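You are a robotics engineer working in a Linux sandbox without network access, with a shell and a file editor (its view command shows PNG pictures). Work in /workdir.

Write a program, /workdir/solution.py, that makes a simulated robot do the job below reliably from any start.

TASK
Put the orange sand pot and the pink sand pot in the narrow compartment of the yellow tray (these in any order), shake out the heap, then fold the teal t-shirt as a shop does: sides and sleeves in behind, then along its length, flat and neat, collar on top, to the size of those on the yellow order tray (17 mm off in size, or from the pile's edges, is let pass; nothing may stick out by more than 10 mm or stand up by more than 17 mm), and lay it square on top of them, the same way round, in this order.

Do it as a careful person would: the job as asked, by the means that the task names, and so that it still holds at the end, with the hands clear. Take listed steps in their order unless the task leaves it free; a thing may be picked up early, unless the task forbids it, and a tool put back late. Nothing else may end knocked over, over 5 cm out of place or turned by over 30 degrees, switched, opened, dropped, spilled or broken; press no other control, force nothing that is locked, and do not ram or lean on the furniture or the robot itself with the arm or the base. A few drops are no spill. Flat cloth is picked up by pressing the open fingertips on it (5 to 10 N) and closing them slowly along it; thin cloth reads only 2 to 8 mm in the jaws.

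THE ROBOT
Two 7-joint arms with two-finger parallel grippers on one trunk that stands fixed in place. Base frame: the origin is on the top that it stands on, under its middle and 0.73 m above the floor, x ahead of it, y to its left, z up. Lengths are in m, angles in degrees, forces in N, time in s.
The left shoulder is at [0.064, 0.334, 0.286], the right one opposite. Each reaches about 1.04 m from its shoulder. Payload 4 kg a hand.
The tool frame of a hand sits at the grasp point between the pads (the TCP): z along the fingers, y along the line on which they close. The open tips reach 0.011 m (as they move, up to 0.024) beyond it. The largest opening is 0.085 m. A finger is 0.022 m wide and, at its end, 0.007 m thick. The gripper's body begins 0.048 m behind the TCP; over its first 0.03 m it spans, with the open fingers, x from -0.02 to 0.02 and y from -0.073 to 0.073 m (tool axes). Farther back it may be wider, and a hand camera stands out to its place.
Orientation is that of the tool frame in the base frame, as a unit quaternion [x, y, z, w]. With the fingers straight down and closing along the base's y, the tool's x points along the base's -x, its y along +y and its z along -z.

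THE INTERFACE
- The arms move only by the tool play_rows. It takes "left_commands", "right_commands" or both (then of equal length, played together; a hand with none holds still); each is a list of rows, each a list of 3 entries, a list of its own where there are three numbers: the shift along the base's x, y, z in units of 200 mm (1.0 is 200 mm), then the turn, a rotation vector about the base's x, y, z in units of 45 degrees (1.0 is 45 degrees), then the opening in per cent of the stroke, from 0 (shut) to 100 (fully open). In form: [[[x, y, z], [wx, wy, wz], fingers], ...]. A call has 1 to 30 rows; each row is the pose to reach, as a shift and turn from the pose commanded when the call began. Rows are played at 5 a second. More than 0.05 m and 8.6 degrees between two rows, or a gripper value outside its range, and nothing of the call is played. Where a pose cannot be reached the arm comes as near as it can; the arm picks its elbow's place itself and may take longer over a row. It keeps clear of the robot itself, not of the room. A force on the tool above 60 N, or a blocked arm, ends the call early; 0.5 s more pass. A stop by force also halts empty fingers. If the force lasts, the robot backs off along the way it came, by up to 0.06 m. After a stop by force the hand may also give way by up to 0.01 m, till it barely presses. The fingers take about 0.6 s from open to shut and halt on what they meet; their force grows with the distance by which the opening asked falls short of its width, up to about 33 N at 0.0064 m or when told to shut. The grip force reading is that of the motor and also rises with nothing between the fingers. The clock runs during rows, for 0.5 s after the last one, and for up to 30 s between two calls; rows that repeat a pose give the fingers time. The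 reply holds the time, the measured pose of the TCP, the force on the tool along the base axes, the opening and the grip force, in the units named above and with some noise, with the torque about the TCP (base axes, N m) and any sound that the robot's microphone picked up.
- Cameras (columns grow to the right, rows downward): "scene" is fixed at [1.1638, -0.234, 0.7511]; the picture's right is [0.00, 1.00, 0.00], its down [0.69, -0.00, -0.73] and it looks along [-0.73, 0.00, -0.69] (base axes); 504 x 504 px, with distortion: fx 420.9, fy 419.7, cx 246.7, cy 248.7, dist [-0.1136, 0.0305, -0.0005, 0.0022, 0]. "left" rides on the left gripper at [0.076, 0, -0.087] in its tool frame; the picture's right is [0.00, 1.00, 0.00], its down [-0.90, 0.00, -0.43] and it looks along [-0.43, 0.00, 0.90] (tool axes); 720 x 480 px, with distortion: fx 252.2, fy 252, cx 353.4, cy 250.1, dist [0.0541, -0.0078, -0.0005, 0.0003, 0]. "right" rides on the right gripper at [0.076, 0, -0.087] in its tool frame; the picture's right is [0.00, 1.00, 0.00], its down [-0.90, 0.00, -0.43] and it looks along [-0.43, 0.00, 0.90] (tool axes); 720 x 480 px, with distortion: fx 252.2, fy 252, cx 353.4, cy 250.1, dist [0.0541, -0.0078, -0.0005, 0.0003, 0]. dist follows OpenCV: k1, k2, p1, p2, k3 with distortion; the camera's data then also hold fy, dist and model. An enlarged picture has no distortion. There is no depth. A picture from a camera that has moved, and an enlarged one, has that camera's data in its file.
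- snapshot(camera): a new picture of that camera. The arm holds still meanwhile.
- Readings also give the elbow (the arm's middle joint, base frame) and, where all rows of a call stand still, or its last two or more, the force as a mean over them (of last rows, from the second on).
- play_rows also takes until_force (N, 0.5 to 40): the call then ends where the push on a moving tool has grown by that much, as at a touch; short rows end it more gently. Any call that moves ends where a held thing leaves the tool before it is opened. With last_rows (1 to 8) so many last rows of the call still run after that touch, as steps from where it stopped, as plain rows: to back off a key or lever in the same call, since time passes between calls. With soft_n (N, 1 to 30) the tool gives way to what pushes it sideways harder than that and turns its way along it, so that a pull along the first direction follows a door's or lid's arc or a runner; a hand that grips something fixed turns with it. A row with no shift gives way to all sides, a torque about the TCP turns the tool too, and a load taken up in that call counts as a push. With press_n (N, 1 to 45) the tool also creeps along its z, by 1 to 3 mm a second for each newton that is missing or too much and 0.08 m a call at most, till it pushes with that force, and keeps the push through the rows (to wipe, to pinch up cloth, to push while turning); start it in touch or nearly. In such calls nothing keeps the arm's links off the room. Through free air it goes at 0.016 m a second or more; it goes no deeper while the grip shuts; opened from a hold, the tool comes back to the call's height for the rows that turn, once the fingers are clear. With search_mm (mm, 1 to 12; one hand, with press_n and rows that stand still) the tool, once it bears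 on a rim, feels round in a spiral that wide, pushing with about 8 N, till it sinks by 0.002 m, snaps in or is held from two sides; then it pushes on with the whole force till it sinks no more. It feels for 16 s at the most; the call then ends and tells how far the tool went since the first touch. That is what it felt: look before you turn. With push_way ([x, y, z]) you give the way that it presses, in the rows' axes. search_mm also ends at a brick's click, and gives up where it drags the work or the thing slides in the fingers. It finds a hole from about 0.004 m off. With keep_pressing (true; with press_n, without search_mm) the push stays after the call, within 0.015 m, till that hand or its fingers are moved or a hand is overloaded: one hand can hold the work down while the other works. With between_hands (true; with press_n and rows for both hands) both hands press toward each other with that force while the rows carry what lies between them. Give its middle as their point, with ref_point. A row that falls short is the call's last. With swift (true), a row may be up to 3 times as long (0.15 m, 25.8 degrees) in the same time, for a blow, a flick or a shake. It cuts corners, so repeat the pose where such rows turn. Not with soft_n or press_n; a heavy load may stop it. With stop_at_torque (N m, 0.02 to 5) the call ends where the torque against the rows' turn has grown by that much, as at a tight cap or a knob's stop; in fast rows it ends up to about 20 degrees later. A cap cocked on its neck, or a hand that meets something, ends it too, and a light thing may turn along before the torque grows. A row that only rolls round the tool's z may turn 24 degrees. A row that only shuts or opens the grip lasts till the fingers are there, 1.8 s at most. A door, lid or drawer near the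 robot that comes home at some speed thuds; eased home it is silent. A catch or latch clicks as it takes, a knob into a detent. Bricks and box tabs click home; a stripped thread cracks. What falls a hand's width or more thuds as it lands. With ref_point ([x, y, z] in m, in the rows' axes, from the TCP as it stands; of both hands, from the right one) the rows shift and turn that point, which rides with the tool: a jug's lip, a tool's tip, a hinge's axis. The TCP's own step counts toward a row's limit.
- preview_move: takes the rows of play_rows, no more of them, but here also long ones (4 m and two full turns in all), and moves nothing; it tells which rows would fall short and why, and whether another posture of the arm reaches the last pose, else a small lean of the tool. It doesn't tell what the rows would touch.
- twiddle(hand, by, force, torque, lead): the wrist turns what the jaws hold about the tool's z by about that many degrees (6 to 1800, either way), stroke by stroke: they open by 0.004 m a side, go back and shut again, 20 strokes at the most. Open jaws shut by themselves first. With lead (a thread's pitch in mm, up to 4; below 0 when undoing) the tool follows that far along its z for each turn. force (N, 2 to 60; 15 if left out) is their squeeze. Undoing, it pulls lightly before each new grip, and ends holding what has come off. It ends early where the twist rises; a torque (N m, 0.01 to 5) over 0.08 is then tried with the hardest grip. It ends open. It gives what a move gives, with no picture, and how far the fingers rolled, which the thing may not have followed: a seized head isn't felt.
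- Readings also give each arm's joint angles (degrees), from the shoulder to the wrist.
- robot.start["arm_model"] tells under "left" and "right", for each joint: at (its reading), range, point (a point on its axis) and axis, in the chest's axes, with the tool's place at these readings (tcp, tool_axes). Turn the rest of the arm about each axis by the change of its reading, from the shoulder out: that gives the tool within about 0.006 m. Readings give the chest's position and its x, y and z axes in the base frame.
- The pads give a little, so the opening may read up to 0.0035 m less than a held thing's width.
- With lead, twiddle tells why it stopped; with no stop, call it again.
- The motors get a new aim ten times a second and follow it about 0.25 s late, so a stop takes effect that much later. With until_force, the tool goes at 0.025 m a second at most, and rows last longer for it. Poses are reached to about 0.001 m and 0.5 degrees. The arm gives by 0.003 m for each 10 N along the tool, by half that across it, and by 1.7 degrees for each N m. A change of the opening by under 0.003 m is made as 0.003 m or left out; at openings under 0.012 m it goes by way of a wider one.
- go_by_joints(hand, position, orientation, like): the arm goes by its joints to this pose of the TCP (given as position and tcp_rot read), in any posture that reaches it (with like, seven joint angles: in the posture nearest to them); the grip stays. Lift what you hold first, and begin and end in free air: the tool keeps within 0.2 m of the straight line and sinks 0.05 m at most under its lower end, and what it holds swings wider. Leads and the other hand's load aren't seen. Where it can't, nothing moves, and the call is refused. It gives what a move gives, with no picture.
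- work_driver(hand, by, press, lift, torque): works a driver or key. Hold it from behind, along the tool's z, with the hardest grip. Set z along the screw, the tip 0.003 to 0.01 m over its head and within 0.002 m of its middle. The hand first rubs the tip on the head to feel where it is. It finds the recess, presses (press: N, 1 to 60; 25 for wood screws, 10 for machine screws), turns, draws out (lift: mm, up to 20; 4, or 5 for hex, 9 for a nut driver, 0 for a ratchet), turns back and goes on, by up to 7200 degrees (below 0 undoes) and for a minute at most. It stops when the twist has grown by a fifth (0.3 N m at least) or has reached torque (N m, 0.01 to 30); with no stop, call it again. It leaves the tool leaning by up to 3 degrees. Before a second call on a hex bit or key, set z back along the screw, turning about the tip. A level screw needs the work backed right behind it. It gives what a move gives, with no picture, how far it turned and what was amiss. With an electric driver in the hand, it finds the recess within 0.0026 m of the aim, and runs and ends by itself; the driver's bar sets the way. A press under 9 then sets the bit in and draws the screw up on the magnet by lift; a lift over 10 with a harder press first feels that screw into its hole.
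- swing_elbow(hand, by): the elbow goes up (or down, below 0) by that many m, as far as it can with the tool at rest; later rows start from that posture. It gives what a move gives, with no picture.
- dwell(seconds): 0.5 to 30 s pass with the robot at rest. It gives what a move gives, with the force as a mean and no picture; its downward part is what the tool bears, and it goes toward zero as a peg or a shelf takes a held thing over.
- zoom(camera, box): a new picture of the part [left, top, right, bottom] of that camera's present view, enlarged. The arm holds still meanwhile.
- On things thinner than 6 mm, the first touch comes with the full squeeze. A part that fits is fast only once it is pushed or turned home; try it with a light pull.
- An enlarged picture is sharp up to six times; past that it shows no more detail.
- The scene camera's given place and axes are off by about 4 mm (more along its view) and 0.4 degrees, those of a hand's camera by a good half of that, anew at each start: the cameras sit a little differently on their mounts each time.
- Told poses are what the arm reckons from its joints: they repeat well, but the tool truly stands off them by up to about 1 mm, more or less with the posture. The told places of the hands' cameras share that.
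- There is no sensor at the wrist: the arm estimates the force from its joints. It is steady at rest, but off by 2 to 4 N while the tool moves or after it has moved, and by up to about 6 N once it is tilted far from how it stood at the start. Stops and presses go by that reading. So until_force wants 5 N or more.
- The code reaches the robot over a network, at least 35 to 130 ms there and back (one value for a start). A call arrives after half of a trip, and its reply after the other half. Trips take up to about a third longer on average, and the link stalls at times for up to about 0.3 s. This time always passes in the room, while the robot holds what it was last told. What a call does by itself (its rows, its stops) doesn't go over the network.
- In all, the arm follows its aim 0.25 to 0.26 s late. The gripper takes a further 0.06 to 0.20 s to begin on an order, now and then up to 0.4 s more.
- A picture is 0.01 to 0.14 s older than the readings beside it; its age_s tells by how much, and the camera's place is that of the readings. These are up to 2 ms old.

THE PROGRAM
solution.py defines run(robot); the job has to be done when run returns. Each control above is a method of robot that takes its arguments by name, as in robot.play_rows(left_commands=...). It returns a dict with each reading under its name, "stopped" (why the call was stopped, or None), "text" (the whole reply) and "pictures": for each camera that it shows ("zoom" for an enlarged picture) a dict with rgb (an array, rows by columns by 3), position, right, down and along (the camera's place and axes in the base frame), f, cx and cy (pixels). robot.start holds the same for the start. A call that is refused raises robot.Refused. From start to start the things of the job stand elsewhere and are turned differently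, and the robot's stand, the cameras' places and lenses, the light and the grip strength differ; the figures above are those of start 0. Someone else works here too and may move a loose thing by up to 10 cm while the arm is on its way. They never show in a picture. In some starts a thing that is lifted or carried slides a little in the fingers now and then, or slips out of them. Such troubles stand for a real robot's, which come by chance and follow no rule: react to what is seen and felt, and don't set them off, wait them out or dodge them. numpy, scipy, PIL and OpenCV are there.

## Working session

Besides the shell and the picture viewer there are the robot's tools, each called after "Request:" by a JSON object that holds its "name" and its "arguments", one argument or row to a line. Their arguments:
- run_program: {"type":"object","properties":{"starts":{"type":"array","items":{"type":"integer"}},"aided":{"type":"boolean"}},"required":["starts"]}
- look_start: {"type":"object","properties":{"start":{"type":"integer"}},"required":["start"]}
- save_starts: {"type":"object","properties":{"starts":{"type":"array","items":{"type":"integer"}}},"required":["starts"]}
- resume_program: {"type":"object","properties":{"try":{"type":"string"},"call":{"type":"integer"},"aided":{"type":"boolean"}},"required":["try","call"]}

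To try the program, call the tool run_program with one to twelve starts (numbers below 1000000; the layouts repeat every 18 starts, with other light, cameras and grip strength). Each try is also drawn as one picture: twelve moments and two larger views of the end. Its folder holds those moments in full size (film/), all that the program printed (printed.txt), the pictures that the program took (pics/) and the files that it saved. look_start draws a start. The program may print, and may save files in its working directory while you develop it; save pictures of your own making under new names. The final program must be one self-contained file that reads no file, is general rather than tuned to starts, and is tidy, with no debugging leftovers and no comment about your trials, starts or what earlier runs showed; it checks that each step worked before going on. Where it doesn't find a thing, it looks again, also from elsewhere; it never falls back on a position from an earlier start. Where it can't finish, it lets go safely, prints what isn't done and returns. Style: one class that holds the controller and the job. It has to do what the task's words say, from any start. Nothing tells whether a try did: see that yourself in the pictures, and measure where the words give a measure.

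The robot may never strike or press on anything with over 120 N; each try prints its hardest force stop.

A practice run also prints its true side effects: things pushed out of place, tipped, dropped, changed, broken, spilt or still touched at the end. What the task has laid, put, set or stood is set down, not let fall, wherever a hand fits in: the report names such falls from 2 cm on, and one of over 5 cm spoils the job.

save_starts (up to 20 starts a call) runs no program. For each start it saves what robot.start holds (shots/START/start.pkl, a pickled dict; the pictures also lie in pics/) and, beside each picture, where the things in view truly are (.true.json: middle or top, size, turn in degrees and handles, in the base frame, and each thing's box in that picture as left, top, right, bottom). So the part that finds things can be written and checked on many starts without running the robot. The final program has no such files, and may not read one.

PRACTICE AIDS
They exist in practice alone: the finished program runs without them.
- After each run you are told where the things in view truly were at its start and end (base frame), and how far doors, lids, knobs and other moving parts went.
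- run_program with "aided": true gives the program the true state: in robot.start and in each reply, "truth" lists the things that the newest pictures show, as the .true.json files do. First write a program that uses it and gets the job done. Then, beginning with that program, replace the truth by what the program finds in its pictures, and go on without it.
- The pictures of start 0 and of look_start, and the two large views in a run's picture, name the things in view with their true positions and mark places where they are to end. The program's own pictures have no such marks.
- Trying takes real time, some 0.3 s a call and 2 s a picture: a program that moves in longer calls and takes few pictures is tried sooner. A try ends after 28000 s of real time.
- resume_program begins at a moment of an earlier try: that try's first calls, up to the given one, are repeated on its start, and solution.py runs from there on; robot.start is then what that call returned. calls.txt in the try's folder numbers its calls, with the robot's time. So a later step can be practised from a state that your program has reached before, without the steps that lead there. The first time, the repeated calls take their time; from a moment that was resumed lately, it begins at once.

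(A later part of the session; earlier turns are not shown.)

```bash
cd /workdir/dev; cat main.py
```

```text
"""Put the sand pots away, shake out the t-shirt, fold it and lay it on the pile.

Places on the table are complex numbers x + iy in the base frame. Places on the shirt are
complex too: the way down from the collar + i times the way across from its middle.
A hand's pose is [place of the fingertips, their height, yaw, lean, opening].
"""
from types import SimpleNamespace

import cv2
import numpy as np
from scipy.spatial.transform import Rotation

SIDE = {'left': 1, 'right': -1}
OTHER = {'left': 'right', 'right': 'left'}
SHOULDER = {'left': 0.064 + 0.334j, 'right': 0.064 - 0.334j}
SHOULDER_Z, UPPER_ARM, FOREARM, HAND, TIP = 0.286, 0.421, 0.314, 0.3335, 0.024
POSE_KEYS = ('at', 'z', 'yaw', 'lean', 'grip')

HALF_OUTLINE = np.array([0.012, 0.010 + 0.025j, 0.054j, 0.012 + 0.064j, 0.048 + 0.138j, 0.085 + 0.200j,
                         0.126 + 0.249j, 0.198 + 0.200j, 0.186 + 0.162j, 0.437 + 0.158j])
OUTLINE = np.r_[HALF_OUTLINE, HALF_OUTLINE[:0:-1].conj()]
BODY = OUTLINE[np.abs(OUTLINE.imag) < 0.17]
SLEEVE_TIP, HEM_CORNER = HALF_OUTLINE[6], HALF_OUTLINE[-1]
LENGTH = HEM_CORNER.real
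GRIPS = {'hem': (HEM_CORNER, -0.707 - 0.707j, 0.024), 'shoulders': (0.044 + 0.13j, 0.912 - 0.41j, 0.018)}

POT, TRAY_RIM, TRAY_FLOOR, NARROW_FROM_END, PILE_EDGE, PILE_TOP = 0.044, 0.016, 0.004, 0.045, 0.033, 0.046

CELL, MAP_CORNER, MAP_SHAPE = 0.002, -0.02 - 0.50j, (520, 500)
STRIP_TOP = 0.39 + 0.37j
STROKE, PINCH, FRICTION = 0.085, 40, 0.6
RIDGE = PINCH / 100 * STROKE / 2


class Failed(Exception):
    """The job cannot go on."""


class Slipped(Exception):
    """A step with the cloth went wrong, and may be tried again."""


def unit(v):
    return v / (np.abs(v) + 1e-12)


def degrees(v):
    return np.degrees(np.angle(v))


def cells(places, cell=CELL):
    q = (np.asarray(places) - MAP_CORNER) / cell
    return np.stack([q.imag, q.real], -1)


def places(pixels):
    pixels = np.asarray(pixels, float).reshape(-1, 2)
    return MAP_CORNER + (pixels[:, 1] + 1j * pixels[:, 0]) * CELL


def disc(radius):
    return cv2.getStructuringElement(cv2.MORPH_ELLIPSE, (2 * radius + 1, 2 * radius + 1))


class Job:
    def __init__(self, robot):
        self.robot = robot
        self.now = robot.start
        self.grip = {hand: 100.0 for hand in SIDE}
        self.wood = {}
        self.tray = self.pile = None

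    # ---------------------------------------------------------------- moving

    @staticmethod
    def rotation(yaw, lean):
        swing = Rotation.from_rotvec(np.radians([lean.imag, -lean.real, 0]))
        return swing * Rotation.from_euler('z', yaw.real, degrees=True) * Rotation.from_quat([0, 1, 0, 0])

    def tool(self, pose):
        turn = self.rotation(pose[2], pose[3])
        return np.array([pose[0].real, pose[0].imag, pose[1].real]) - turn.apply([0, 0, TIP]), turn

    def pose(self, hand):
        turn = Rotation.from_quat(self.now[hand + '_tcp_rot'])
        x, y, z = turn.apply([0, 0, 1])
        tip = np.array(self.now[hand + '_position']) + TIP * np.array([x, y, z])
        at = complex(tip[0], tip[1])
        lean = unit(complex(x, y)) * np.degrees(np.arccos(np.clip(-z, -1, 1)))
        yaw = -np.degrees((self.rotation(0, lean).inv() * turn).as_rotvec()[2])
        bearing = degrees(at - SHOULDER[hand])
        return np.array([at, tip[2], (yaw - bearing) % 360 + bearing, lean, self.grip[hand]])

    def holds(self, *hands):
        return all(0.0008 < self.now[hand + '_finger_gap'] < 0.02 for hand in hands)

    @staticmethod
    def within_reach(hand, pose):
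        """The pose, leant as little as the arm needs to get there."""
        at, z, lean = pose[0], pose[1].real, pose[3]
        leans = lean + unit(at - SHOULDER[hand]) * np.array(sorted(np.arange(-45, 90, 0.5), key=abs))
        tilt = np.radians(np.abs(leans))
        sideways = unit(leans) * np.sin(tilt)
        wrist = at - HAND * sideways - SHOULDER[hand]
        rise = z + HAND * np.cos(tilt) - SHOULDER_Z
        span = np.hypot(np.abs(wrist), rise)
        slope = np.arctan2(rise, np.abs(wrist)) - np.arccos(
            np.clip((FOREARM ** 2 + span ** 2 - UPPER_ARM ** 2) / (2 * FOREARM * span), -1, 1))
        bend = np.cos(slope) * (sideways / unit(wrist)).real - np.sin(slope) * np.cos(tilt)
        fine = (span > 0.254) & (span < 0.712) & (bend > np.cos(np.radians(109)))
        least = np.argmax(fine)
        bearing = degrees(wrist[least])
        return np.array([at, z, np.clip(pose[2].real, bearing + 10, bearing + 350), leans[least], pose[4]])

    def rows_between(self, start, end, step, turn):
        count = max(1, int(max(abs(end[hand][0] - start[hand][0]) for hand in end) / step))
        while count < 150:
            rows = {hand: [start[hand] + (end[hand] - start[hand]) * k / count for k in range(count + 1)] for hand in end}
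            rows = {hand: [r[0]] + [self.within_reach(hand, p) for p in r[1:-1]] + [r[-1]] for hand, r in rows.items()}
            tools = [[self.tool(p) for p in r] for r in rows.values()]
            if all(np.linalg.norm(b[0] - a[0]) <= step and np.degrees((b[1] * a[1].inv()).magnitude()) <= turn
                   for t in tools for a, b in zip(t, t[1:])):
                return {hand: r[1:] for hand, r in rows.items()}
            count += 1 + count // 12
        raise Failed('there is no smooth way for the arms')

    def move(self, *legs, step=0.047, rest=0, **options):
        """Play legs of the form {hand: {pose key: value}} in one go. True if the hands got there."""
        hands = [hand for hand in SIDE if any(hand in leg for leg in legs)]
        turn = 8.0
        if options.get('swift'):
            step, turn = 0.14, 24.0
        poses = {hand: self.pose(hand) for hand in hands}
        tracks = {hand: [pose] for hand, pose in poses.items()}
        for leg in legs:
            goals = {}
            for hand in hands:
                wish = leg.get(hand, {})
                goal = np.array([wish.get(key, value) for key, value in zip(POSE_KEYS, poses[hand])], complex)
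                if 'at' in wish:
                    goal[3] = wish.get('lean', 0)
                goals[hand] = self.within_reach(hand, goal) if 'at' in wish or 'z' in wish else goal
            for hand, rows in self.rows_between(poses, goals, leg.get('step', step), turn).items():
                tracks[hand] += rows
            poses = goals
        tracks = {hand: track + track[-1:] * rest for hand, track in tracks.items()}
        for first in range(0, len(tracks[hands[0]]) - 1, 30):
            commands = {hand + '_commands': self.commands(track[first:first + 31]) for hand, track in tracks.items()}
            self.now = self.robot.play_rows(**commands, **options)
            self.grip.update({hand: commands[hand + '_commands'][-1][2] for hand in hands})
            if self.now['stopped']:
                return False
        return all(np.linalg.norm((self.pose(hand) - poses[hand])[:2]) < 0.012 for hand in hands)

    def commands(self, track):
        origin, facing = self.tool(track[0])
        rows, last = [], np.zeros(3)
        for pose in track[1:]:
            place, turn = self.tool(pose)
            short = (turn * facing.inv()).as_rotvec()
            long = short * (1 - 2 * np.pi / max(np.linalg.norm(short), 1e-9))
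            last = min(short, long, key=lambda v: np.linalg.norm(v - last))
            rows.append([((place - origin) / 0.2).tolist(), (np.degrees(last) / 45).tolist(),
                         float(np.clip(pose[4].real, 0, 100))])
        return rows

    def ready(self, hand, yaw):
        """Go by the joints to a posture with the elbow on top, from which rows reach the whole table."""
        at, yaw = 0.45 + 0.27j * SIDE[hand], np.clip(yaw, 25, 335)
        bearing = degrees(at - SHOULDER[hand])
        like = [-SIDE[hand] * bearing, 13, 0, 93, 0, 75, SIDE[hand] * (180 + bearing - yaw)]
        self.now = self.robot.go_by_joints(hand=hand, position=[at.real, at.imag, 0.3], like=[float(q) for q in like],
                                           orientation=self.rotation(yaw, 0).as_quat().tolist())

    @staticmethod
    def aside(hand):
        return {hand: dict(at=0.40 + 0.34j * SIDE[hand], z=0.2)}

    @staticmethod
    def yaw_margin(hand, at, yaw):
        """Degrees that the wrist can still turn either way."""
        return 175 - abs(yaw - degrees(at - SHOULDER[hand]) - 180)

    def yaw_for(self, hand, at, closing):
        return max((degrees(closing) + 90 + 180 * k for k in (-1, 0, 1, 2)), key=lambda yaw: self.yaw_margin(hand, at, yaw))

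    @staticmethod
    def share(a, b):
        """Give two places to the hands so that the arms stay farthest apart."""
        def room(pair):
            arms = [SHOULDER[hand] + (at - SHOULDER[hand]) * np.linspace(0, 1, 25) for hand, at in zip(SIDE, pair)]
            return np.abs(arms[0][:, None] - arms[1]).min()
        return ('left', 'right') if room((a, b)) > room((b, a)) else ('right', 'left')

    def pair(self, middle, axis, z, **more):
        return {hand: dict(at=middle + side * axis / 2, z=z, **{k: v[hand] for k, v in more.items()})
                for hand, side in SIDE.items()}

    def swing(self, middle, axis, z, yaws, leans=None, start=None):
        """Legs that take both hands to middle +- axis / 2, turning them about each other."""
        start = start or {hand: dict(zip(POSE_KEYS, self.pose(hand))) for hand in SIDE}
        left, right = start['left'], start['right']
        middle0, axis0 = (left['at'] + right['at']) / 2, left['at'] - right['at']
        change = np.log(axis / axis0)
        leans = leans or {hand: 0 for hand in SIDE}
        return [self.pair(middle0 + f * (middle - middle0), axis0 * np.exp(f * change), left['z'] + f * (z - left['z']),
                          yaw={hand: (1 - f) * start[hand]['yaw'] + f * yaws[hand] for hand in SIDE},
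                          lean={hand: (1 - f) * start[hand].get('lean', 0) + f * leans[hand] for hand in SIDE})
                for f in np.linspace(0, 1, 2 + int(abs(change.imag) / 0.26))[1:]]

    @staticmethod
    def laying_curve(length):
        """(way on, height) pairs along which cloth that hangs this far down lies down just taut."""
        heights = length * np.array([0.93, 0.8, 0.55, 0.3, 0.1])
        lying = length + FRICTION * heights - np.sqrt((length + FRICTION * heights) ** 2 - length ** 2 + heights ** 2)
        return [(0.0, length)] + list(zip(lying * (1 + FRICTION * np.arccosh(1 + heights / (FRICTION * lying))), heights))

    # ---------------------------------------------------------------- seeing

    def look(self, hand, at, height=0.43, lean=0.0):
        """A picture of the table round a place, free of the fingers."""
        tilt = np.radians(lean)
        camera = 0.076 * np.cos(tilt) - 0.111 * np.sin(tilt)
        middle = (height + 0.111) * (np.tan(tilt + 0.337) + np.tan(tilt - 0.576)) / 2
        if not self.holds(OTHER[hand]):
            self.move(self.aside(OTHER[hand]))
        self.move({hand: dict(at=at - camera - middle, z=height, yaw=180, lean=lean, grip=100)}, rest=1)
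        return self.picture(hand)

    def picture(self, hand, down=0.12):
        """A picture from a hand, its colours balanced so that the table is grey. More down shows the fingers."""
        camera = self.robot.start['pictures'][hand]
        f, cx, cy = camera['f'], camera['cx'], camera['cy']
        top, bottom = max(0, int(cy + (down - 1.12) * f)), int(cy + down * f)
        half = 0.75 * (bottom - top)
        picture = self.robot.zoom(camera=hand, box=[int(cx - half), top, int(cx + half), bottom])['pictures']['zoom']
        if hand not in self.wood:
            view = self.top_view(picture, 0)
            colours = view[view[..., 0] > 10]
            self.wood[hand] = np.median(colours / colours[:, :1], axis=0)
        return dict(picture, rgb=picture['rgb'] / self.wood[hand])

    @staticmethod
    def top_view(picture, z):
        """What a picture shows of a level plane, as a map; black where it shows nothing."""
        x, y = np.mgrid[:MAP_SHAPE[0], :MAP_SHAPE[1]] * CELL
        rays = np.stack([x + MAP_CORNER.real, y + MAP_CORNER.imag, np.full(MAP_SHAPE, z)], -1) - picture['position']
        depth = np.maximum(rays @ picture['along'], 1e-3)
        columns = picture['cx'] + picture['f'] * (rays @ picture['right']) / depth
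        rows = picture['cy'] + picture['f'] * (rays @ picture['down']) / depth
        rgb = cv2.GaussianBlur(np.asarray(picture['rgb'], np.float32), (0, 0), 0.8)
        return cv2.remap(rgb, columns.astype(np.float32), rows.astype(np.float32), cv2.INTER_LINEAR)

    @staticmethod
    def teal(view):
        red, green, blue = cv2.split(view)
        return ((green > 1.42 * red) & (blue < 1.7 * green) & (green > 20)).astype(np.uint8)

    @staticmethod
    def largest(mask):
        """The largest patch of a mask, with its holes filled."""
        contours = cv2.findContours(mask, cv2.RETR_EXTERNAL, cv2.CHAIN_APPROX_NONE)[0]
        patch = np.zeros_like(mask)
        return cv2.drawContours(patch, [max(contours, key=cv2.contourArea)], -1, 1, -1) if contours else patch

    @staticmethod
    def paint(canvas, polygon, value, cell=CELL):
        return cv2.fillPoly(canvas, [np.round(cells(polygon, cell) * 16).astype(np.int32)], value, shift=4)

    @staticmethod
    def unfolded(fit, points):
        """Table places of points on the shirt. A fit is [x, y, turn] + [fold's normal, its offset, x, y near it]."""
        return complex(fit[0], fit[1]) + (points - LENGTH / 2) * np.exp(1j * fit[2])

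    @staticmethod
    def past_fold(fit, points):
        return ((points - complex(fit[5], fit[6])) / np.exp(1j * fit[3])).real - fit[4]

    def mirrored(self, fit, points):
        return points - 2 * np.exp(1j * fit[3]) * self.past_fold(fit, points)

    def silhouette(self, fit, shape, cell):
        """The fitted shirt as a map: 1 where it has only a sleeve, 3 where it has its body."""
        canvas = np.zeros(shape, np.uint8)
        for outline, value in ((OUTLINE, 1), (BODY, 3)):
            flat = self.unfolded(fit, outline)
            self.paint(canvas, flat, value, cell)
            if len(fit) > 3:
                self.paint(canvas, self.mirrored(fit, flat), value, cell)
        if len(fit) > 3:
            beyond = complex(fit[5], fit[6]) + np.exp(1j * fit[3]) * (fit[4] + np.array([-1j, 1j, 1 + 1j, 1 - 1j]))
            self.paint(canvas, beyond, 0, cell)
        return canvas

    def best_fit(self, shirt, seeds, count):
        """Refine the most promising seeds. Gives the best (overlap, fit); a hidden sleeve costs little."""
        cloth = shirt.mask[::2, ::2].copy()
        bare = 2 * (shirt.seen[::2, ::2] & (1 - cloth))
        area = cv2.countNonZero(cloth)

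        def overlap(fit):
            drawn = self.silhouette(fit, cloth.shape, 2 * CELL)
            both, total, missing = (cv2.countNonZero(m) for m in (drawn & cloth, drawn, drawn & bare))
            return both / (area + missing + 0.3 * (total - both - missing))

        def refine(fit):
< truncated lines 307-313 >
...e = best
                    for way in ways:
                        for trial in (fit + step * way, fit - step * way):
                            score = overlap(trial)
                            if score > best:
                                fit, best = trial, score
            return best, fit

        return max(map(refine, sorted(seeds, key=overlap)[-count:]), key=lambda result: result[0])

    def fit_outline(self, shirt):
        """The best (overlap, fit) of the shirt's outline, lying flat or with one fold."""
        middle, turns = shirt.points.mean(), np.radians(np.arange(0, 360, 10))
        fits = [self.best_fit(shirt, [[middle.real, middle.imag, turn] for turn in turns], 4)]
        hull = places(cv2.approxPolyDP(cv2.convexHull(cv2.findNonZero(shirt.mask)), 5, True))
        for a, b in sorted(zip(hull, np.roll(hull, 1)), key=lambda edge: -abs(edge[0] - edge[1]))[:4]:
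            near, normal = (a + b) / 2, 1j * unit(a - b)
            normal *= np.sign(((near - middle) / normal).real)
            local, seeds = (hull - near) / normal, []
            for turn in turns:
                shape = (OUTLINE - LENGTH / 2) * np.exp(1j * turn) / normal
                for along in (local.imag.min() - shape.imag.min(), local.imag.max() - shape.imag.max()):
                    for back in (0, 0.03):
                        at = near + normal * complex(local.real.min() - shape.real.min() - back, along)
                        seeds.append([at.real, at.imag, turn, np.angle(normal), -0.008, near.real, near.imag])
            fits.append(self.best_fit(shirt, seeds, 3))
        return max(fits, key=lambda result: result[0] + 0.03 * (len(result[1]) == 3))

    def shirt_in(self, picture, z):
        view = self.top_view(picture, z)
        seen = (view.sum(-1) > 10).astype(np.uint8)
        size = self.pile.size / 2 + 0.012 + 0.012j
        corners = self.pile.at + self.pile.collar * np.array([size, size.conjugate(), -size, -size.conjugate()])
        for parallax in (0, 0.04):
            self.paint(seen, corners + parallax * unit(self.pile.at - complex(*picture['position'][:2])), 0)
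        teal = self.teal(view) & seen
        mask = cv2.morphologyEx(self.largest(cv2.morphologyEx(teal, cv2.MORPH_CLOSE, disc(2))), cv2.MORPH_OPEN, disc(1))
        if mask.sum() * CELL ** 2 < 0.008:
            return None
        printed = cv2.erode(mask, disc(3)) & (1 - teal) & (view[..., 0] > 0.7 * np.median(view[..., 0][seen > 0]))
        return SimpleNamespace(view=view, mask=mask, seen=seen, points=places(cv2.findNonZero(mask)),
                               printed=places(cv2.findNonZero(printed)) if printed.sum() * CELL ** 2 > 0.0008 else None)

    def see_shirt(self, hand='right', at=0.36 + 0j, z=0.005):
        """Find the shirt on the table, looking again from elsewhere until all of it is in view."""
        others = [0.36 - 0.17j, 0.36 + 0.12j, 0.55 + 0.05j]
        shirt = None
        while others:
            shirt = self.shirt_in(self.look(hand, at), z) or shirt
            if shirt is None:
                at = others.pop(0)
                continue
            cut = cv2.dilate(shirt.mask, disc(2)) & (shirt.view.sum(-1) <= 10)
            if cut.sum() < 30 or len(others) < 3:
                break
            others.pop()
            at += 0.07 * unit(places(cv2.findNonZero(cut)).mean() - at)
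        if shirt is None:
            raise Failed('the t-shirt is nowhere to be seen')
        return shirt

    # ---------------------------------------------------------------- cloth

    def pinch(self, spots, floor=0.0, opening=PINCH, afresh=True):
        """Pinch up cloth. spots: {hand: {at, yaw, inward}}."""
        for hand, spot in spots.items():
            if afresh and not self.holds(OTHER[hand]):
                self.ready(hand, spot['yaw'])
        for attempt in range(3):
            spots = {hand: {**spot, 'at': spot['at'] + (0.007 * spot['inward'] if attempt else 0)} for hand, spot in spots.items()}
            above = {hand: dict(spot, z=floor + (0.05 if attempt else 0.11), grip=opening + 8 * attempt) for hand, spot in spots.items()}
            if not (self.move(above) or self.move(above)):
                break
            self.move({hand: dict(spot, z=floor + 0.005) for hand, spot in spots.items()})
            self.move({hand: {} for hand in spots}, rest=2, press_n=7)
            self.move({hand: dict(grip=0) for hand in spots}, press_n=7)
            spots = {hand: spot for hand, spot in spots.items() if not self.holds(hand)}
            if not spots:
                return
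        raise Slipped('the cloth could not be pinched up')

    def carry(self, *legs, **options):
        """Move with cloth in hand, and make sure that it is still there."""
        hands = [hand for hand in SIDE if self.grip[hand] == 0]
        self.move(*legs, **options)
        if self.now['stopped'] or not self.holds(*hands):
            raise Slipped('the cloth slipped or caught on the way')

    def release(self, *hands, opening=PINCH):
        self.move({hand: dict(grip=opening) for hand in hands})
        self.withdraw(*hands)

    def withdraw(self, *hands):
        poses = {hand: self.pose(hand) for hand in hands}
        clear = {hand: dict(at=p[0] - 0.09 * unit(p[3]) * np.sin(np.radians(abs(p[3]))), z=p[1] + 0.09, lean=p[3])
                 for hand, p in poses.items()}
        for attempt in range(3):
            if self.move(clear):
                break

    @staticmethod
    def tip_spot(shirt, tip):
        """Where to pinch a tip of the cloth, and the way inward from there."""
        inward = unit(shirt.points[np.abs(shirt.points - tip) < 0.06].mean() - tip)
        return dict(at=shirt.points[np.abs(shirt.points - tip - 0.026 * inward) < 0.016].mean(), inward=inward)

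    def flap_spot(self, shirt):
        """Where to pinch the flap that sticks out most from the bulk of the cloth."""
        depth = cv2.distanceTransform(shirt.mask, cv2.DIST_L2, 5)
        radius = 0.65 * depth.max()
        beyond = (cv2.distanceTransform((depth < radius).astype(np.uint8), cv2.DIST_L2, 5) - radius) * shirt.mask
        beyond[:int(cells(0.11)[1])] = beyond[int(cells(0.64)[1]):] = 0
        flap = self.largest((beyond > min(3, beyond.max() / 2)).astype(np.uint8))
        return self.tip_spot(shirt, places(cv2.minMaxLoc(beyond * flap)[3])[0])

    def take_ends(self, shirt):
        """Take the heap by a tip, draw it out over the table, and take its other end too."""
        spot = self.flap_spot(shirt)
        hand = 'left' if 0.27 < abs(spot['at'] - SHOULDER['left']) < 0.66 else 'right'
        other, way = OTHER[hand], 1j * SIDE[hand]
        self.move(self.aside(other))
        self.pinch({hand: dict(spot, yaw=self.yaw_for(hand, spot['at'], spot['inward']))})
        start = 0.37 - 0.25 * way
        self.carry({hand: dict(at=(spot['at'] + 0.37) / 2, z=0.28)}, {hand: dict(at=start, z=0.53)})
        self.carry(*[{hand: dict(at=start + (on + 0.03) * way, z=z)} for on, z in self.laying_curve(0.49)],
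                   {hand: dict(at=start + 0.53 * way, z=0.015)})
        shirt = self.see_shirt(other, 0.36 - 0.08 * way)
        spot = self.tip_spot(shirt, shirt.points[np.argmax(np.abs(shirt.points - self.pose(hand)[0]))])
        self.pinch({other: dict(spot, yaw=self.yaw_for(other, spot['at'], spot['inward']))})

    def take_sleeves(self, shirt, fit):
        """Take both sleeves, if they lie well apart."""
        tips = self.unfolded(fit, np.array([SLEEVE_TIP, SLEEVE_TIP.conjugate()]))
        if len(fit) > 3:
            tips = np.where(self.past_fold(fit, tips) > 0, self.mirrored(fit, tips), tips)
        spots = [self.tip_spot(shirt, shirt.points[np.argmin(np.abs(shirt.points - tip))]) for tip in tips]
        if abs(spots[0]['at'] - spots[1]['at']) < 0.25:
            return False
        self.pinch({hand: dict(spot, yaw=self.yaw_for(hand, spot['at'], spot['inward']))
                    for hand, spot in zip(self.share(spots[0]['at'], spots[1]['at']), spots)})
        return True

    def shake_out(self):
        """Lift what both hands hold, shake it and lay it down."""
        span = np.clip(abs(self.pose('left')[0] - self.pose('right')[0]), 0.16, 0.47)
        self.carry(*self.swing(0.46, 1j * span, 0.40, {hand: self.pose(hand)[2] for hand in SIDE}))
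        self.carry(*[self.pair(0.46 + ahead, 1j * span, z) for ahead, z in [(0.03, 0.46), (0.03, 0.46), (0, 0.38), (0, 0.38)] * 2],
                   swift=True)
        self.lay(0.26, -1, 1j * span, 0.32, slip=0.04)

    def lay(self, end, way, axis, length, slip=0.02, clear=0.025, level=0.0, **more):
        """Lay down what hangs from both hands, drawing it along a way until the hands are at end."""
        touch = end - way * (length + slip)
        self.carry(self.pair(touch - way * 1.5 * clear, axis, level + length + clear, **more), rest=2)
        legs = [self.pair(touch + way * (on + slip * min(1, 3 * on / length)), axis, level + z, **more)
                for on, z in self.laying_curve(length)]
        self.carry(*legs, self.pair(end, axis, level + 0.006, **more), step=0.04)
        self.release(*SIDE)

    def grab_spot(self, shirt, fit, point, inward, inset, corner):
        """Where a point of the outline lies, if it can be pinched there alone; else None."""
        flat = self.unfolded(fit, np.array([point, point + inward * inset]))
        if len(fit) > 3:
            other = self.mirrored(fit, flat)
            layers = cv2.pointPolygonTest(cells(self.unfolded(fit, OUTLINE)).astype(np.float32), cells(other[1]).tolist(), True)
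            if layers * CELL > -0.02:
                return None
            if self.past_fold(fit, flat[1]) > 0:
                flat = other
        inward = unit(flat[1] - flat[0])
        local = (shirt.points - flat[0]) / inward
        near = local[np.abs(local) < 0.06] if corner else local[(np.abs(local.imag) < 0.008) & (np.abs(local.real) < 0.09)]
        if len(near) < 10 or abs(near.real.min()) > (0.04 if corner or len(fit) > 3 else 0.075):
            return None
        edge = near[near.real < near.real.min() + 0.004].mean()
        return dict(at=flat[0] + inward * (edge + inset - 0.002), inward=inward)

    def hang_and_lay(self, shirt, fit, edge):
        """Hang the shirt by its hem or its shoulders and lay it down along x, face up.

        Gives the fit that it should have then, or None if that edge can't be had.
        """
        point, inward, inset = GRIPS[edge]
        spots = [self.grab_spot(shirt, fit, p, i, inset, edge == 'hem')
                 for p, i in ((point, inward), (np.conj(point), np.conj(inward)))]
        if None in spots:
            return None
        hands = self.share(spots[0]['at'], spots[1]['at'])
        spots = dict(zip(hands, spots))
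        held = point + inward * inset
        axis = spots['left']['at'] - spots['right']['at']
        turn, yaws = degrees(1j / axis), {}
        for hand, spot in spots.items():
            twist = (degrees(1j * axis / spot['inward']) + 90) % 180 - 90
            ends = [x + 1j * held.imag * SIDE[hand] for x in (0.15, 0.65)]
            spot['yaw'] = max((degrees(spot['inward']) + 90 + 180 * k for k in (-1, 0, 1, 2)), key=lambda yaw: min(
                [self.yaw_margin(hand, spot['at'], yaw)] + [self.yaw_margin(hand, at, yaw + turn + twist) for at in ends]))
            yaws[hand] = spot['yaw'] + turn + twist
        self.pinch(spots)
        axis = 2j * held.imag
        length = max(held.real, LENGTH - held.real)
        self.carry(*self.swing(0.40, axis, length + 0.04, yaws), rest=1)
        print_may_be_covered = len(fit) > 3 and edge == 'hem'
        down = SIDE[hands[0]] * (1 if shirt.printed is not None or print_may_be_covered else -1)
        way = down if edge == 'hem' else -down
        middle = min(0.355, self.tray.near - 0.012 - LENGTH / 2) - (0.035j if way > 0 else 0.01j)
        self.lay(middle + way * (length - LENGTH / 2), way, axis, length, **(dict(slip=0.0, clear=0.015) if way > 0 else {}))
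        return [middle.real, middle.imag, np.angle(down)]

    @staticmethod
    def extent(points, origin, way):
        """How far the cloth reaches back and forth along a line."""
        local = (points - origin) / way
        on = local.real[np.abs(local.imag) < 0.004]
        return np.array([on.min() - CELL / 2, on.max() + CELL / 2]) if len(on) else np.zeros(2)

    def lies_open(self, shirt, fit):
        """Whether the shirt lies face up along x, with no part of its body turned under."""
        if len(fit) > 3 or shirt.printed is None or abs(np.sin(fit[2])) > 0.3:
            return False
        down, middle = np.exp(1j * fit[2]), complex(fit[0], fit[1])
        short = [LENGTH - np.interp(abs(across), HALF_OUTLINE.imag[:7], HALF_OUTLINE.real[:7])
                 - np.ptp(self.extent(shirt.points, middle + 1j * across * down, down)) for across in (-0.09, 0, 0.09)]
        narrow = [2 * HEM_CORNER.imag - np.ptp(self.extent(shirt.points, middle + on * down, 1j * down)) for on in (0.06, 0.16)]
        self.log('open?', np.round(short, 3), np.round(narrow, 3))
        return np.abs(short + narrow).max() < self.V['open'] and ((shirt.printed.mean() - middle) / down).real < 0

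    def spread(self):
        """Work the shirt until it lies open. Gives what is seen of it, and its fit."""
        expected, passes = None, []
        for attempt in range(self.V['rounds']):
            shirt = self.see_shirt()
            score, fit = self.best_fit(shirt, [expected], 1) if expected else (0, None)
            if score < 0.8:
                score, fit = self.fit_outline(shirt)
            self.note(shirt, score, fit)
            if passes[-1:] == ['shoulders'] and score > 0.85 and self.lies_open(shirt, fit):
                return shirt, fit
            if attempt == self.V['rounds'] - 1:
                break
            known = score > 0.8 + 0.06 * (len(fit) > 3) and len(passes) < 6
            edges = ['shoulders'] if passes[-1:] == ['hem'] and shirt.printed is not None else ['hem', 'shoulders']
            expected = None
            try:
                for edge in edges if known else ():
                    expected = self.hang_and_lay(shirt, fit, edge)
                    if expected:
                        passes.append(edge)
                        break
                else:
                    if not (known and 'sleeves' not in passes and self.take_sleeves(shirt, fit)):
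                        passes, known = [], False
                        self.take_ends(shirt)
                    passes += ['sleeves'] * known
                    self.shake_out()
            except Slipped as trouble:
                self.log('slipped', trouble)
                self.let_go()
        raise Failed('the t-shirt would not lie open')

    def let_go(self):
        """Lower whatever the hands hold and open them."""
        hands = [hand for hand in SIDE if self.grip[hand] == 0]
        if hands:
            self.release(*hands)
```

```bash
cd /workdir/dev; cat fold6.py; echo -------------; cat devx.py
```

```text
    # ---------------------------------------------------------------- folding

    def fold_sides(self, shirt, fit):
        """Hang the shirt from one side's fold line, and lay it down to and fro, collar to the left.

        The far side goes down first, the middle on top of it, and the near side trails under.
        """
        down, half = np.exp(1j * fit[2]), self.pile.size.imag / 2
        line = self.unfolded(fit, LENGTH / 2 + 1j * (half - 0.012))
        ends = line + down * (self.extent(shirt.points, line, down) + [0.024, -0.02] + 1j * np.array(self.V['line']))
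        yaw = degrees(1j * down) % 180 + 90
        self.pinch({hand: dict(at=at, yaw=yaw, inward=side * down) for (hand, side), at in zip(SIDE.items(), ends)})
        axis = 1j * (abs(ends[0] - ends[1]) + 0.008)
        edge = STRIP_TOP - 0.045j - axis / 2 + half
        self.carry(*self.swing(edge, axis, 0.36, {hand: yaw + degrees(-1j / down) for hand in SIDE}), rest=1)
        self.state('hung')

        def path(hand):
            width = 2 * half - self.V['narrow'][hand == 'right']
            turn = edge + SIDE[hand] * axis / 2 - RIDGE - width
            back = [(0, width, 0), (width - 0.065, 0.05, -10), (width - 0.012, 0.035, -20)]
            if self.V['taut']:
                back = [(on, z + 0.005, -20 * on / width) for on, z in self.laying_curve(width)[:-1]]
            return [dict(at=turn + on, z=z, lean=lean) for on, z, lean in (
                (0.12, 0.33, 0), (0.01, 0.25, 0), (-0.06, width + self.V['dip'], 0), *back, (width, 0.01, -20))]
        self.carry(*[dict(zip(SIDE, leg)) for leg in zip(*map(path, SIDE))], step=0.035)
        self.state('sides')
        self.release(*SIDE)

    def see_strip(self, hand, at):
        """The shirt with its sides in: the middle of its collar end, the way down, its length and widths."""
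        strip = self.see_shirt(hand, at, 0.012)
        top, down = strip.points.mean(), -1j
        for _ in range(3):
            along = ((strip.points - top) / down).real
            top, length = top + down * (along.min() - CELL / 2), np.ptp(along) + CELL
            depths = np.arange(0.045, length - 0.02, 0.01)
            edges = np.array([self.extent(strip.points, top + depth * down, 1j * down) for depth in depths])
            slope, offset = np.polyfit(depths, edges.mean(1), 1)
            top, down = top + 1j * down * offset, down * unit(1 + 1j * slope)
        strip.top, strip.down, strip.length, strip.widths = top, down, length, np.ptp(edges, axis=1)
        self.note_strip(strip)
        return strip

    def pinch_across(self, strip, depth, inset, opening, far='left', apart=12):
        """Pinch both long edges at a depth below the collar. Gives a function that makes legs from there."""
        across, line = 1j * strip.down, strip.top + depth * strip.down
        ends = line + across * (self.extent(strip.points, line, across) + [inset, -inset])
        leans = {far: -apart * across, OTHER[far]: apart * across}
        self.pinch({far: dict(at=ends[1], yaw=degrees(across) + 180, inward=-across, lean=leans[far]),
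                    OTHER[far]: dict(at=ends[0], yaw=degrees(across) + 180 + 180 * SIDE[far], inward=across, lean=leans[OTHER[far]])},
                   0.004, opening)
        self.middle, self.axis = middle, axis = ends.mean(), SIDE[far] * (ends[1] - ends[0] + 0.004 * across)
        return lambda on, z, tilt=0: self.pair(middle + on * strip.down, axis, z, lean={hand: leans[hand] - tilt * strip.down for hand in SIDE})

    def turn_hem_under(self, strip, depth, opening):
        """Turn the last few centimetres under, so that the sides never hang free and spring open."""
        leg = self.pinch_across(strip, strip.length - depth, self.V['in1'], opening)
        free = depth - opening / 100 * STROKE / 2
        t = self.V['tilts']
        self.carry(leg(-0.02, free + 0.02, t[0]), leg(-0.005, 0.8 * free, t[1]), leg(free - 0.01, 0.026, t[2]), leg(free + 0.005, 0.012, t[3]), step=0.04)
        self.state('hem under')
        self.release(*SIDE)

    def fold_length(self, strip, whole):
        """Lift the fold line over the tucked hem, and lay both halves down together."""
        depth = self.pile.size.real - self.V['cut']
        leg = self.pinch_across(strip, depth, self.V['in2'], PINCH)
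        hem, free, high = 2 * strip.length - whole - depth, whole - depth - RIDGE, self.V['high']
        curve = [(hem + on + self.V['drag'], z) for on, z in self.laying_curve(free)]
        start = np.interp(-high, [-z for on, z in curve], [on for on, z in curve])
        self.carry(leg(0.012, 0.055), leg(0.045, 0.8 * high), leg(hem + 0.04, high), leg(max(start, hem + 0.05), high), step=0.035)
        self.side_view(self.middle + 0.1 * strip.down, 0.06, 0.18)
        self.carry(*[leg(on, z) for on, z in curve if 0.03 < z < high], leg(hem + free + self.V['drag'] - 0.005, 0.034),
                   leg(hem + free + self.V['drag'] + 0.005, 0.016), step=0.035)
        self.state('folded')
        self.release(*SIDE)

    def over_pile(self, at, span, z, left=-12, right=12, **more):
        """A leg with the hands side by side over the pile, leant clear of each other."""
        way = self.pile.collar
        return {hand: dict(at=at + 0.5j * side * span * way, z=self.pile.top + z, yaw=degrees(way) - 90 * side,
                           lean=way * (tilt - 1j * out), **more) for (hand, side), tilt, out in zip(SIDE.items(), (left, right), (19, 3))}

    def lay_on_pile(self, pack):
        """Take the pack by collar end and hem together, and lay it on the pile, a little past its place."""
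        depth, opening, way = self.V['depth'], self.V['carry'], self.pile.collar
        ridge = opening / 100 * STROKE / 2
        leg = self.pinch_across(pack, depth, self.V['in3'], opening, 'right', 10)
        self.state('pack held')
        span, length = abs(self.axis) + self.V['stretch'], pack.length - depth - ridge
        aside = ((self.middle - pack.top) / pack.down).imag
        end = self.pile.at + way * complex(pack.length / 2 - self.V['past'], -aside)
        touch, high = end - way * (length + 0.015), length + 0.045
        self.carry(leg(0.01, 0.05), leg(0.045, 0.11), leg(0.1, self.pile.top + high), step=0.04)
        self.side_view(self.middle + 0.1 * pack.down, 0.13, 0.16)
        self.carry(self.over_pile(touch - 0.02 * way, span, high), rest=2, step=0.04)
        self.carry(*[self.over_pile(touch + way * (on + 0.015 * min(1, 3 * on / length)), span, 0.012 + z) for on, z in self.laying_curve(length)[:-1]],
                   self.over_pile(end, span, 0.02, -8, 8), step=0.03)
        self.state('on pile')
        self.move({hand: dict(grip=opening) for hand in SIDE})
        self.withdraw(*SIDE)
        self.side_view(self.pile.at, 0.06, 0.17)
        return end + 1j * way * aside - way * length

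    def draw_home(self, fold, pack):
        """Pull the pack by its fold to the pile's edge. That draws the collar end flat."""
        way, span, inset, opening = self.pile.collar, self.V['span'], self.V['inset'], self.V['g4']
        ridge, goal = opening / 100 * STROKE / 2, self.pile.at - way * pack.length / 2
        if self.V['press']:
            self.move(self.over_pile(fold + inset * way, span, 0.06, grip=opening), self.over_pile(fold + inset * way, span, 0.014))
            self.move({hand: {} for hand in SIDE}, rest=2, press_n=self.V['press'])
            self.state('pressed')
            self.move({hand: dict(at=self.pose(hand)[0] + goal - fold, lean=self.pose(hand)[3]) for hand in SIDE}, step=0.008, press_n=self.V['press'])
            self.state('drawn')
        else:
            self.pinch(self.over_pile(fold + inset * way, span, 0, -8, 8, inward=way), self.pile.top + 0.004, opening, False)
            self.state('fold held')
            end = goal + (inset + ridge) * way
            self.carry(self.over_pile(fold + (inset - 0.01) * way, span + 0.004, self.V['lift']), self.over_pile(end + 0.005 * way, span + 0.004, self.V['lift']),
                       self.over_pile(end, span + 0.004, 0.012), step=0.015)
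            self.state('drawn')
            self.move(self.over_pile(end - ridge * way, span + 0.004, 0.010, grip=opening), step=0.005)
        self.withdraw(*SIDE)

    def fold(self, shirt, fit):
        self.fold_sides(shirt, fit)
        strip = self.see_strip('left', STRIP_TOP - 0.22j)
        self.side_view(strip.top + strip.down * 0.22, 0.01, 0.24)
        whole, depth, opening = strip.length, self.V['d1'], self.V['g1']
        for attempt in range(2):
            self.turn_hem_under(strip, depth + 0.01 * attempt, opening)
            strip = self.see_strip('left', STRIP_TOP - 0.25j)
            if strip.length < whole - 0.04:
                break
        self.fold_length(strip, whole)
        self.see_tray()
        pack = self.see_strip('right', STRIP_TOP - 0.47j)
        self.side_view(pack.top + pack.down * 0.11, 0.02, 0.16)
        self.draw_home(self.lay_on_pile(pack), pack)
-------------


import time, json
class Dev(Job):
    def __init__(self, robot):
        super().__init__(robot)
        self.t0 = time.time(); self.file = open('log.txt', 'w'); self.n = 0; self.cam = 'right'
        self.truth = robot.start.get('truth')
    def log(self, *a):
        print(f'[{self.now["t"]:.1f} {time.time()-self.t0:.0f}s]', *a, file=self.file, flush=True)
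    def say(self, *a):
        self.log(*a); print(*a, flush=True)
    def fmt(self, h):
        p = self.pose(h)
        return f"{h[0]} ({p[0].real:.3f},{p[0].imag:.3f},{p[1].real:.4f}) yaw {p[2].real:.0f} lean ({p[3].real:.0f},{p[3].imag:.0f}) gap {self.now[h+'_finger_gap']} F {self.now[h+'_wrist_force']} q {[round(a) for a in self.now[h+'_joint angles']]} el {np.round(self.now[h+'_elbow'],2).tolist()}"
    def state(self, tag):
        for h in SIDE: self.log(' ', tag, self.fmt(h))
    def move(self, *legs, **kw):
        ok = super().move(*legs, **kw)
        hands = [h for h in SIDE if any(h in l for l in legs)]
        if not ok and 'press_n' not in kw or self.now['stopped']:
            self.log('!! SHORT', self.now['stopped'], {h: {k: np.round(v, 3) for k, v in legs[-1].get(h, {}).items()} for h in hands}, self.now['text'][:300].replace('\n', ' '))
        for h in hands: self.log('    ', 'press' if 'press_n' in kw else 'move', self.fmt(h))
        return ok
    def thing(self, name):
        for x in self.truth or []:
            if x['name'] == name: return x
    def picture(self, hand, *a):
        self.cam = hand
        real = self.robot
        class Spy:
            start = real.start
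            def zoom(s, **k):
                r = real.zoom(**k); self.truth = r.get('truth'); return r
        self.robot = Spy()
        try: p = super().picture(hand, *a)
        finally: self.robot = real
        t = self.thing('teal t-shirt')
        if t: self.log('truth', {k: t[k] for k in ('own_corners', 'neck', 'lies_open', 'top_z')}, t['centre'][2])
        return p
    def save(self, tag, view, crop=True):
        self.n += 1
        im = np.clip(view, 0, 255).astype(np.uint8)
        if crop: im = im[45:345, 70:450]
        im = np.ascontiguousarray(im[:, :, ::-1]); cv2.putText(im, tag, (3, 14), 0, 0.45, (255, 255, 255), 1)
        cv2.imwrite(f'v{self.n:02d}.png', im)
    def colour(self, view):
        return view * self.wood.get(self.cam, 1)
    def note(self, shirt, score, fit):
        t = self.thing('teal t-shirt') or {}
        self.log('fit', round(score, 3), np.round(fit, 3).tolist(), 'face', shirt.printed is not None)
        im = np.ascontiguousarray(self.colour(shirt.view))
        if score > 0.7: cv2.drawContours(im, cv2.findContours(self.silhouette(fit, MAP_SHAPE, CELL), 0, 1)[0], -1, (255, 0, 0), 1)
        self.save(f"{score:.2f} open {t.get('lies_open')} top {t.get('top_z')}", im)
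    def note_strip(self, s):
        t = self.thing('teal t-shirt') or {}
        self.log('strip', np.round(s.top, 3), round(degrees(s.down), 1), 'len', round(s.length, 3), 'widths', np.round(s.widths[::3], 3).tolist())
        self.save(f"L {s.length:.3f} W {s.widths.min():.3f}-{s.widths.max():.3f} top {t.get('top_z')}", self.colour(s.view))
    def tip_spot(self, shirt, tip):
        spot = super().tip_spot(shirt, tip)
        im = np.ascontiguousarray(self.colour(shirt.view)); cv2.circle(im, tuple(cells(spot['at']).astype(int).tolist()), 4, (255, 0, 0), -1)
        self.save('tip', im)
        return spot
    def pinch(self, spots, *a):
        self.log('pinch', {h: np.round(s['at'], 3).item() for h, s in spots.items()}, a)
        super().pinch(spots, *a)
    def hang_and_lay(self, shirt, fit, edge):
        self.log('pass', edge)
        return super().hang_and_lay(shirt, fit, edge)
    def lay(self, end, way, axis, length, **k):
        super().lay(end, way, axis, length, **k)
    def side_view(self, at, z, r):
        p = self.robot.start['pictures']['scene']
        d = np.array([at.real, at.imag, z]) - p['position']; k = d @ p['along']
        u = p['cx'] + p['f'] * (d @ p['right']) / k; v = p['cy'] + p['f'] * (d @ p['down']) / k; r = p['f'] * r / k
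        try: self.robot.zoom(camera='scene', box=[int(max(0, u - r)), int(max(0, v - r)), int(min(504, u + r)), int(min(504, v + r))])
        except self.robot.Refused: pass
    def hand_views(self):
        for h in SIDE: self.robot.snapshot(camera=h)
    def final(self, tag):
        self.look('right', self.pile.at - 0.06j, 0.30, 12)
        p = self.look('right', self.pile.at + 0.03j, 0.30, 12)
        t = self.thing('teal t-shirt') or {}
        self.log(tag, t)
        im = np.ascontiguousarray(self.colour(self.top_view(p, 0.06)))
        c = np.array([1 + 1j, 1 - 1j, -1 - 1j, -1 + 1j]); z = self.pile.size / 2
        cv2.polylines(im, [np.round(cells(self.pile.at + self.pile.collar * (c.real * z.real + 1j * c.imag * z.imag))).astype(np.int32)], True, (255, 0, 0))
        self.save(f"{tag} top {t.get('top_z')}", cv2.resize(im[300:450, 110:290], None, fx=2, fy=2), False)
        self.side_view(self.pile.at, 0.06, 0.17)
    def pat(self):
        legs = []
        for b in (-0.066, -0.022, 0.022, 0.066):
            for a in (-0.075, -0.02, 0.025, 0.07):
                at = self.pile.at + self.pile.collar * complex(a, b)
                legs += [{'right': dict(at=at, z=0.10, yaw=degrees(self.pile.collar) + 90, grip=28)}, {'right': dict(z=0.056)}, {'right': dict(z=0.10)}]
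        self.move({'right': dict(legs[0]['right'], z=0.14)}, *legs)
    def true_pile(self):
        N = [t for t in self.robot.start['truth'] if t['name'].startswith('narrow')][0]
        v = 1j * np.exp(1j * np.radians(N['yaw']))
        self.pile = SimpleNamespace(at=complex(*N['top'][:2]) + 0.178 * v, collar=v, size=0.229 + 0.189j, top=0.046)
        self.tray = SimpleNamespace(near=0.564, at=self.pile.at - 0.04j)

class Dry(Dev):
    def holds(self, *hands): return all(self.grip[h] < 1 for h in hands)
    def move(self, *legs, **kw):
        kw.pop('press_n', None)
        legs = [{h: (dict(w, z=max(np.real(w['z']), self.floor)) if isinstance(w, dict) and 'z' in w else w) for h, w in l.items()} for l in legs]
        return super().move(*legs, **kw)
    def fake(self, mask, printed=0j):
        mask = (mask > 0).astype(np.uint8)
        view = np.full(MAP_SHAPE + (3,), 100, np.float32); view[mask > 0] = (50, 120, 118)
        return SimpleNamespace(view=view, mask=mask, seen=np.ones_like(mask), points=places(cv2.findNonZero(mask)), printed=np.array([printed]))
    def see_shirt(self, hand='right', at=0.36 + 0j, z=0):
        self.look(hand, at)
        return self.queue.pop(0)
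    def see_tray(self): self.look('right', self.tray.at - 0.05, 0.40, 10)
    def side_view(self, *a): pass
    def hand_views(self): pass
    def final(self, tag): self.look('right', self.pile.at + 0.03j, 0.30, 12)
    def script(self, k):
        Z = lambda: np.zeros(MAP_SHAPE, np.uint8)
        h = np.array([.35 - .11j, .31 - .08j, .28 - .12j, .24 - .08j, .15 - .13j, .16 - .23j, .28 - .24j, .3 - .16j])
        heap = self.fake(self.paint(Z(), h if k % 2 else 0.487 - 0.322j - h, 1))
        bundle = lambda s: self.fake(self.paint(Z(), np.array([.37 + .27j * s, .43, .39 - .22j * s, .33 - .1j * s]), 1))
        ss = self.fake(self.silhouette([.335, 0, 0 , np.pi, 0, .25, 0], MAP_SHAPE, CELL))
        P = False
        if P: ss.printed = None
        flat = lambda P, y=0: self.fake(self.silhouette([.335, y, np.pi if P else 0], MAP_SHAPE, CELL), 0.4 if P else 0.28)
        box = lambda a, b: self.fake(self.paint(Z(), np.array([.297 + 1j * a, .483 + 1j * a, .483 + 1j * b, .297 + 1j * b]), 1))
        self.queue = [heap, bundle(1), ss, flat(P, -0.035), flat(P, -0.01), box(.365, -.072), box(.285, -.08), box(-.01, -.235)]

BASE = dict(rounds=10, open=0.024, narrow=(0.064, 0.076), line=(0.005, 0.0), taut=True, dip=-0.012, in1=0.025, d1=0.085, g1=55, tilts=(10, 25, 25, 20),
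            in2=0.04, zd=0.068, zg=70, long=0.010, zdip=-0.025, slack=0.015, peel=0.01, under=0.015, ztilt=30, zend=0.03, unpinch=False,
            carry=55, depth=0.052, in3=0.04, past=0.012, stretch=0.0, span=0.12, press=0, inset=0.012, g4=45, lift=0.035,
            tilt=(28 + 10j, 30j), pend=0.025, punpinch=False)
ORDER = [0, 1, 4, 5, 6, 11, 14, 16, 2, 3, 7, 8]
def variant(me):
    i = ORDER.index(me) if me in ORDER else me % 12
    V = dict(BASE)
    V['zd'], V['zg'], V['in2'] = [(0.068, 70, 0.04), (0.062, 52, 0.042), (0.078, 58, 0.034)][i % 3]
    V['unpinch'] = i % 2 == 1
    V['depth'], V['carry'], V['in3'] = [(0.045, 45, 0.04), (0.052, 55, 0.045)][i // 2 % 2]
    V['pend'], V['punpinch'] = [(0.022, False), (0.022, True), (0.038, False)][i // 4]
    return V
```

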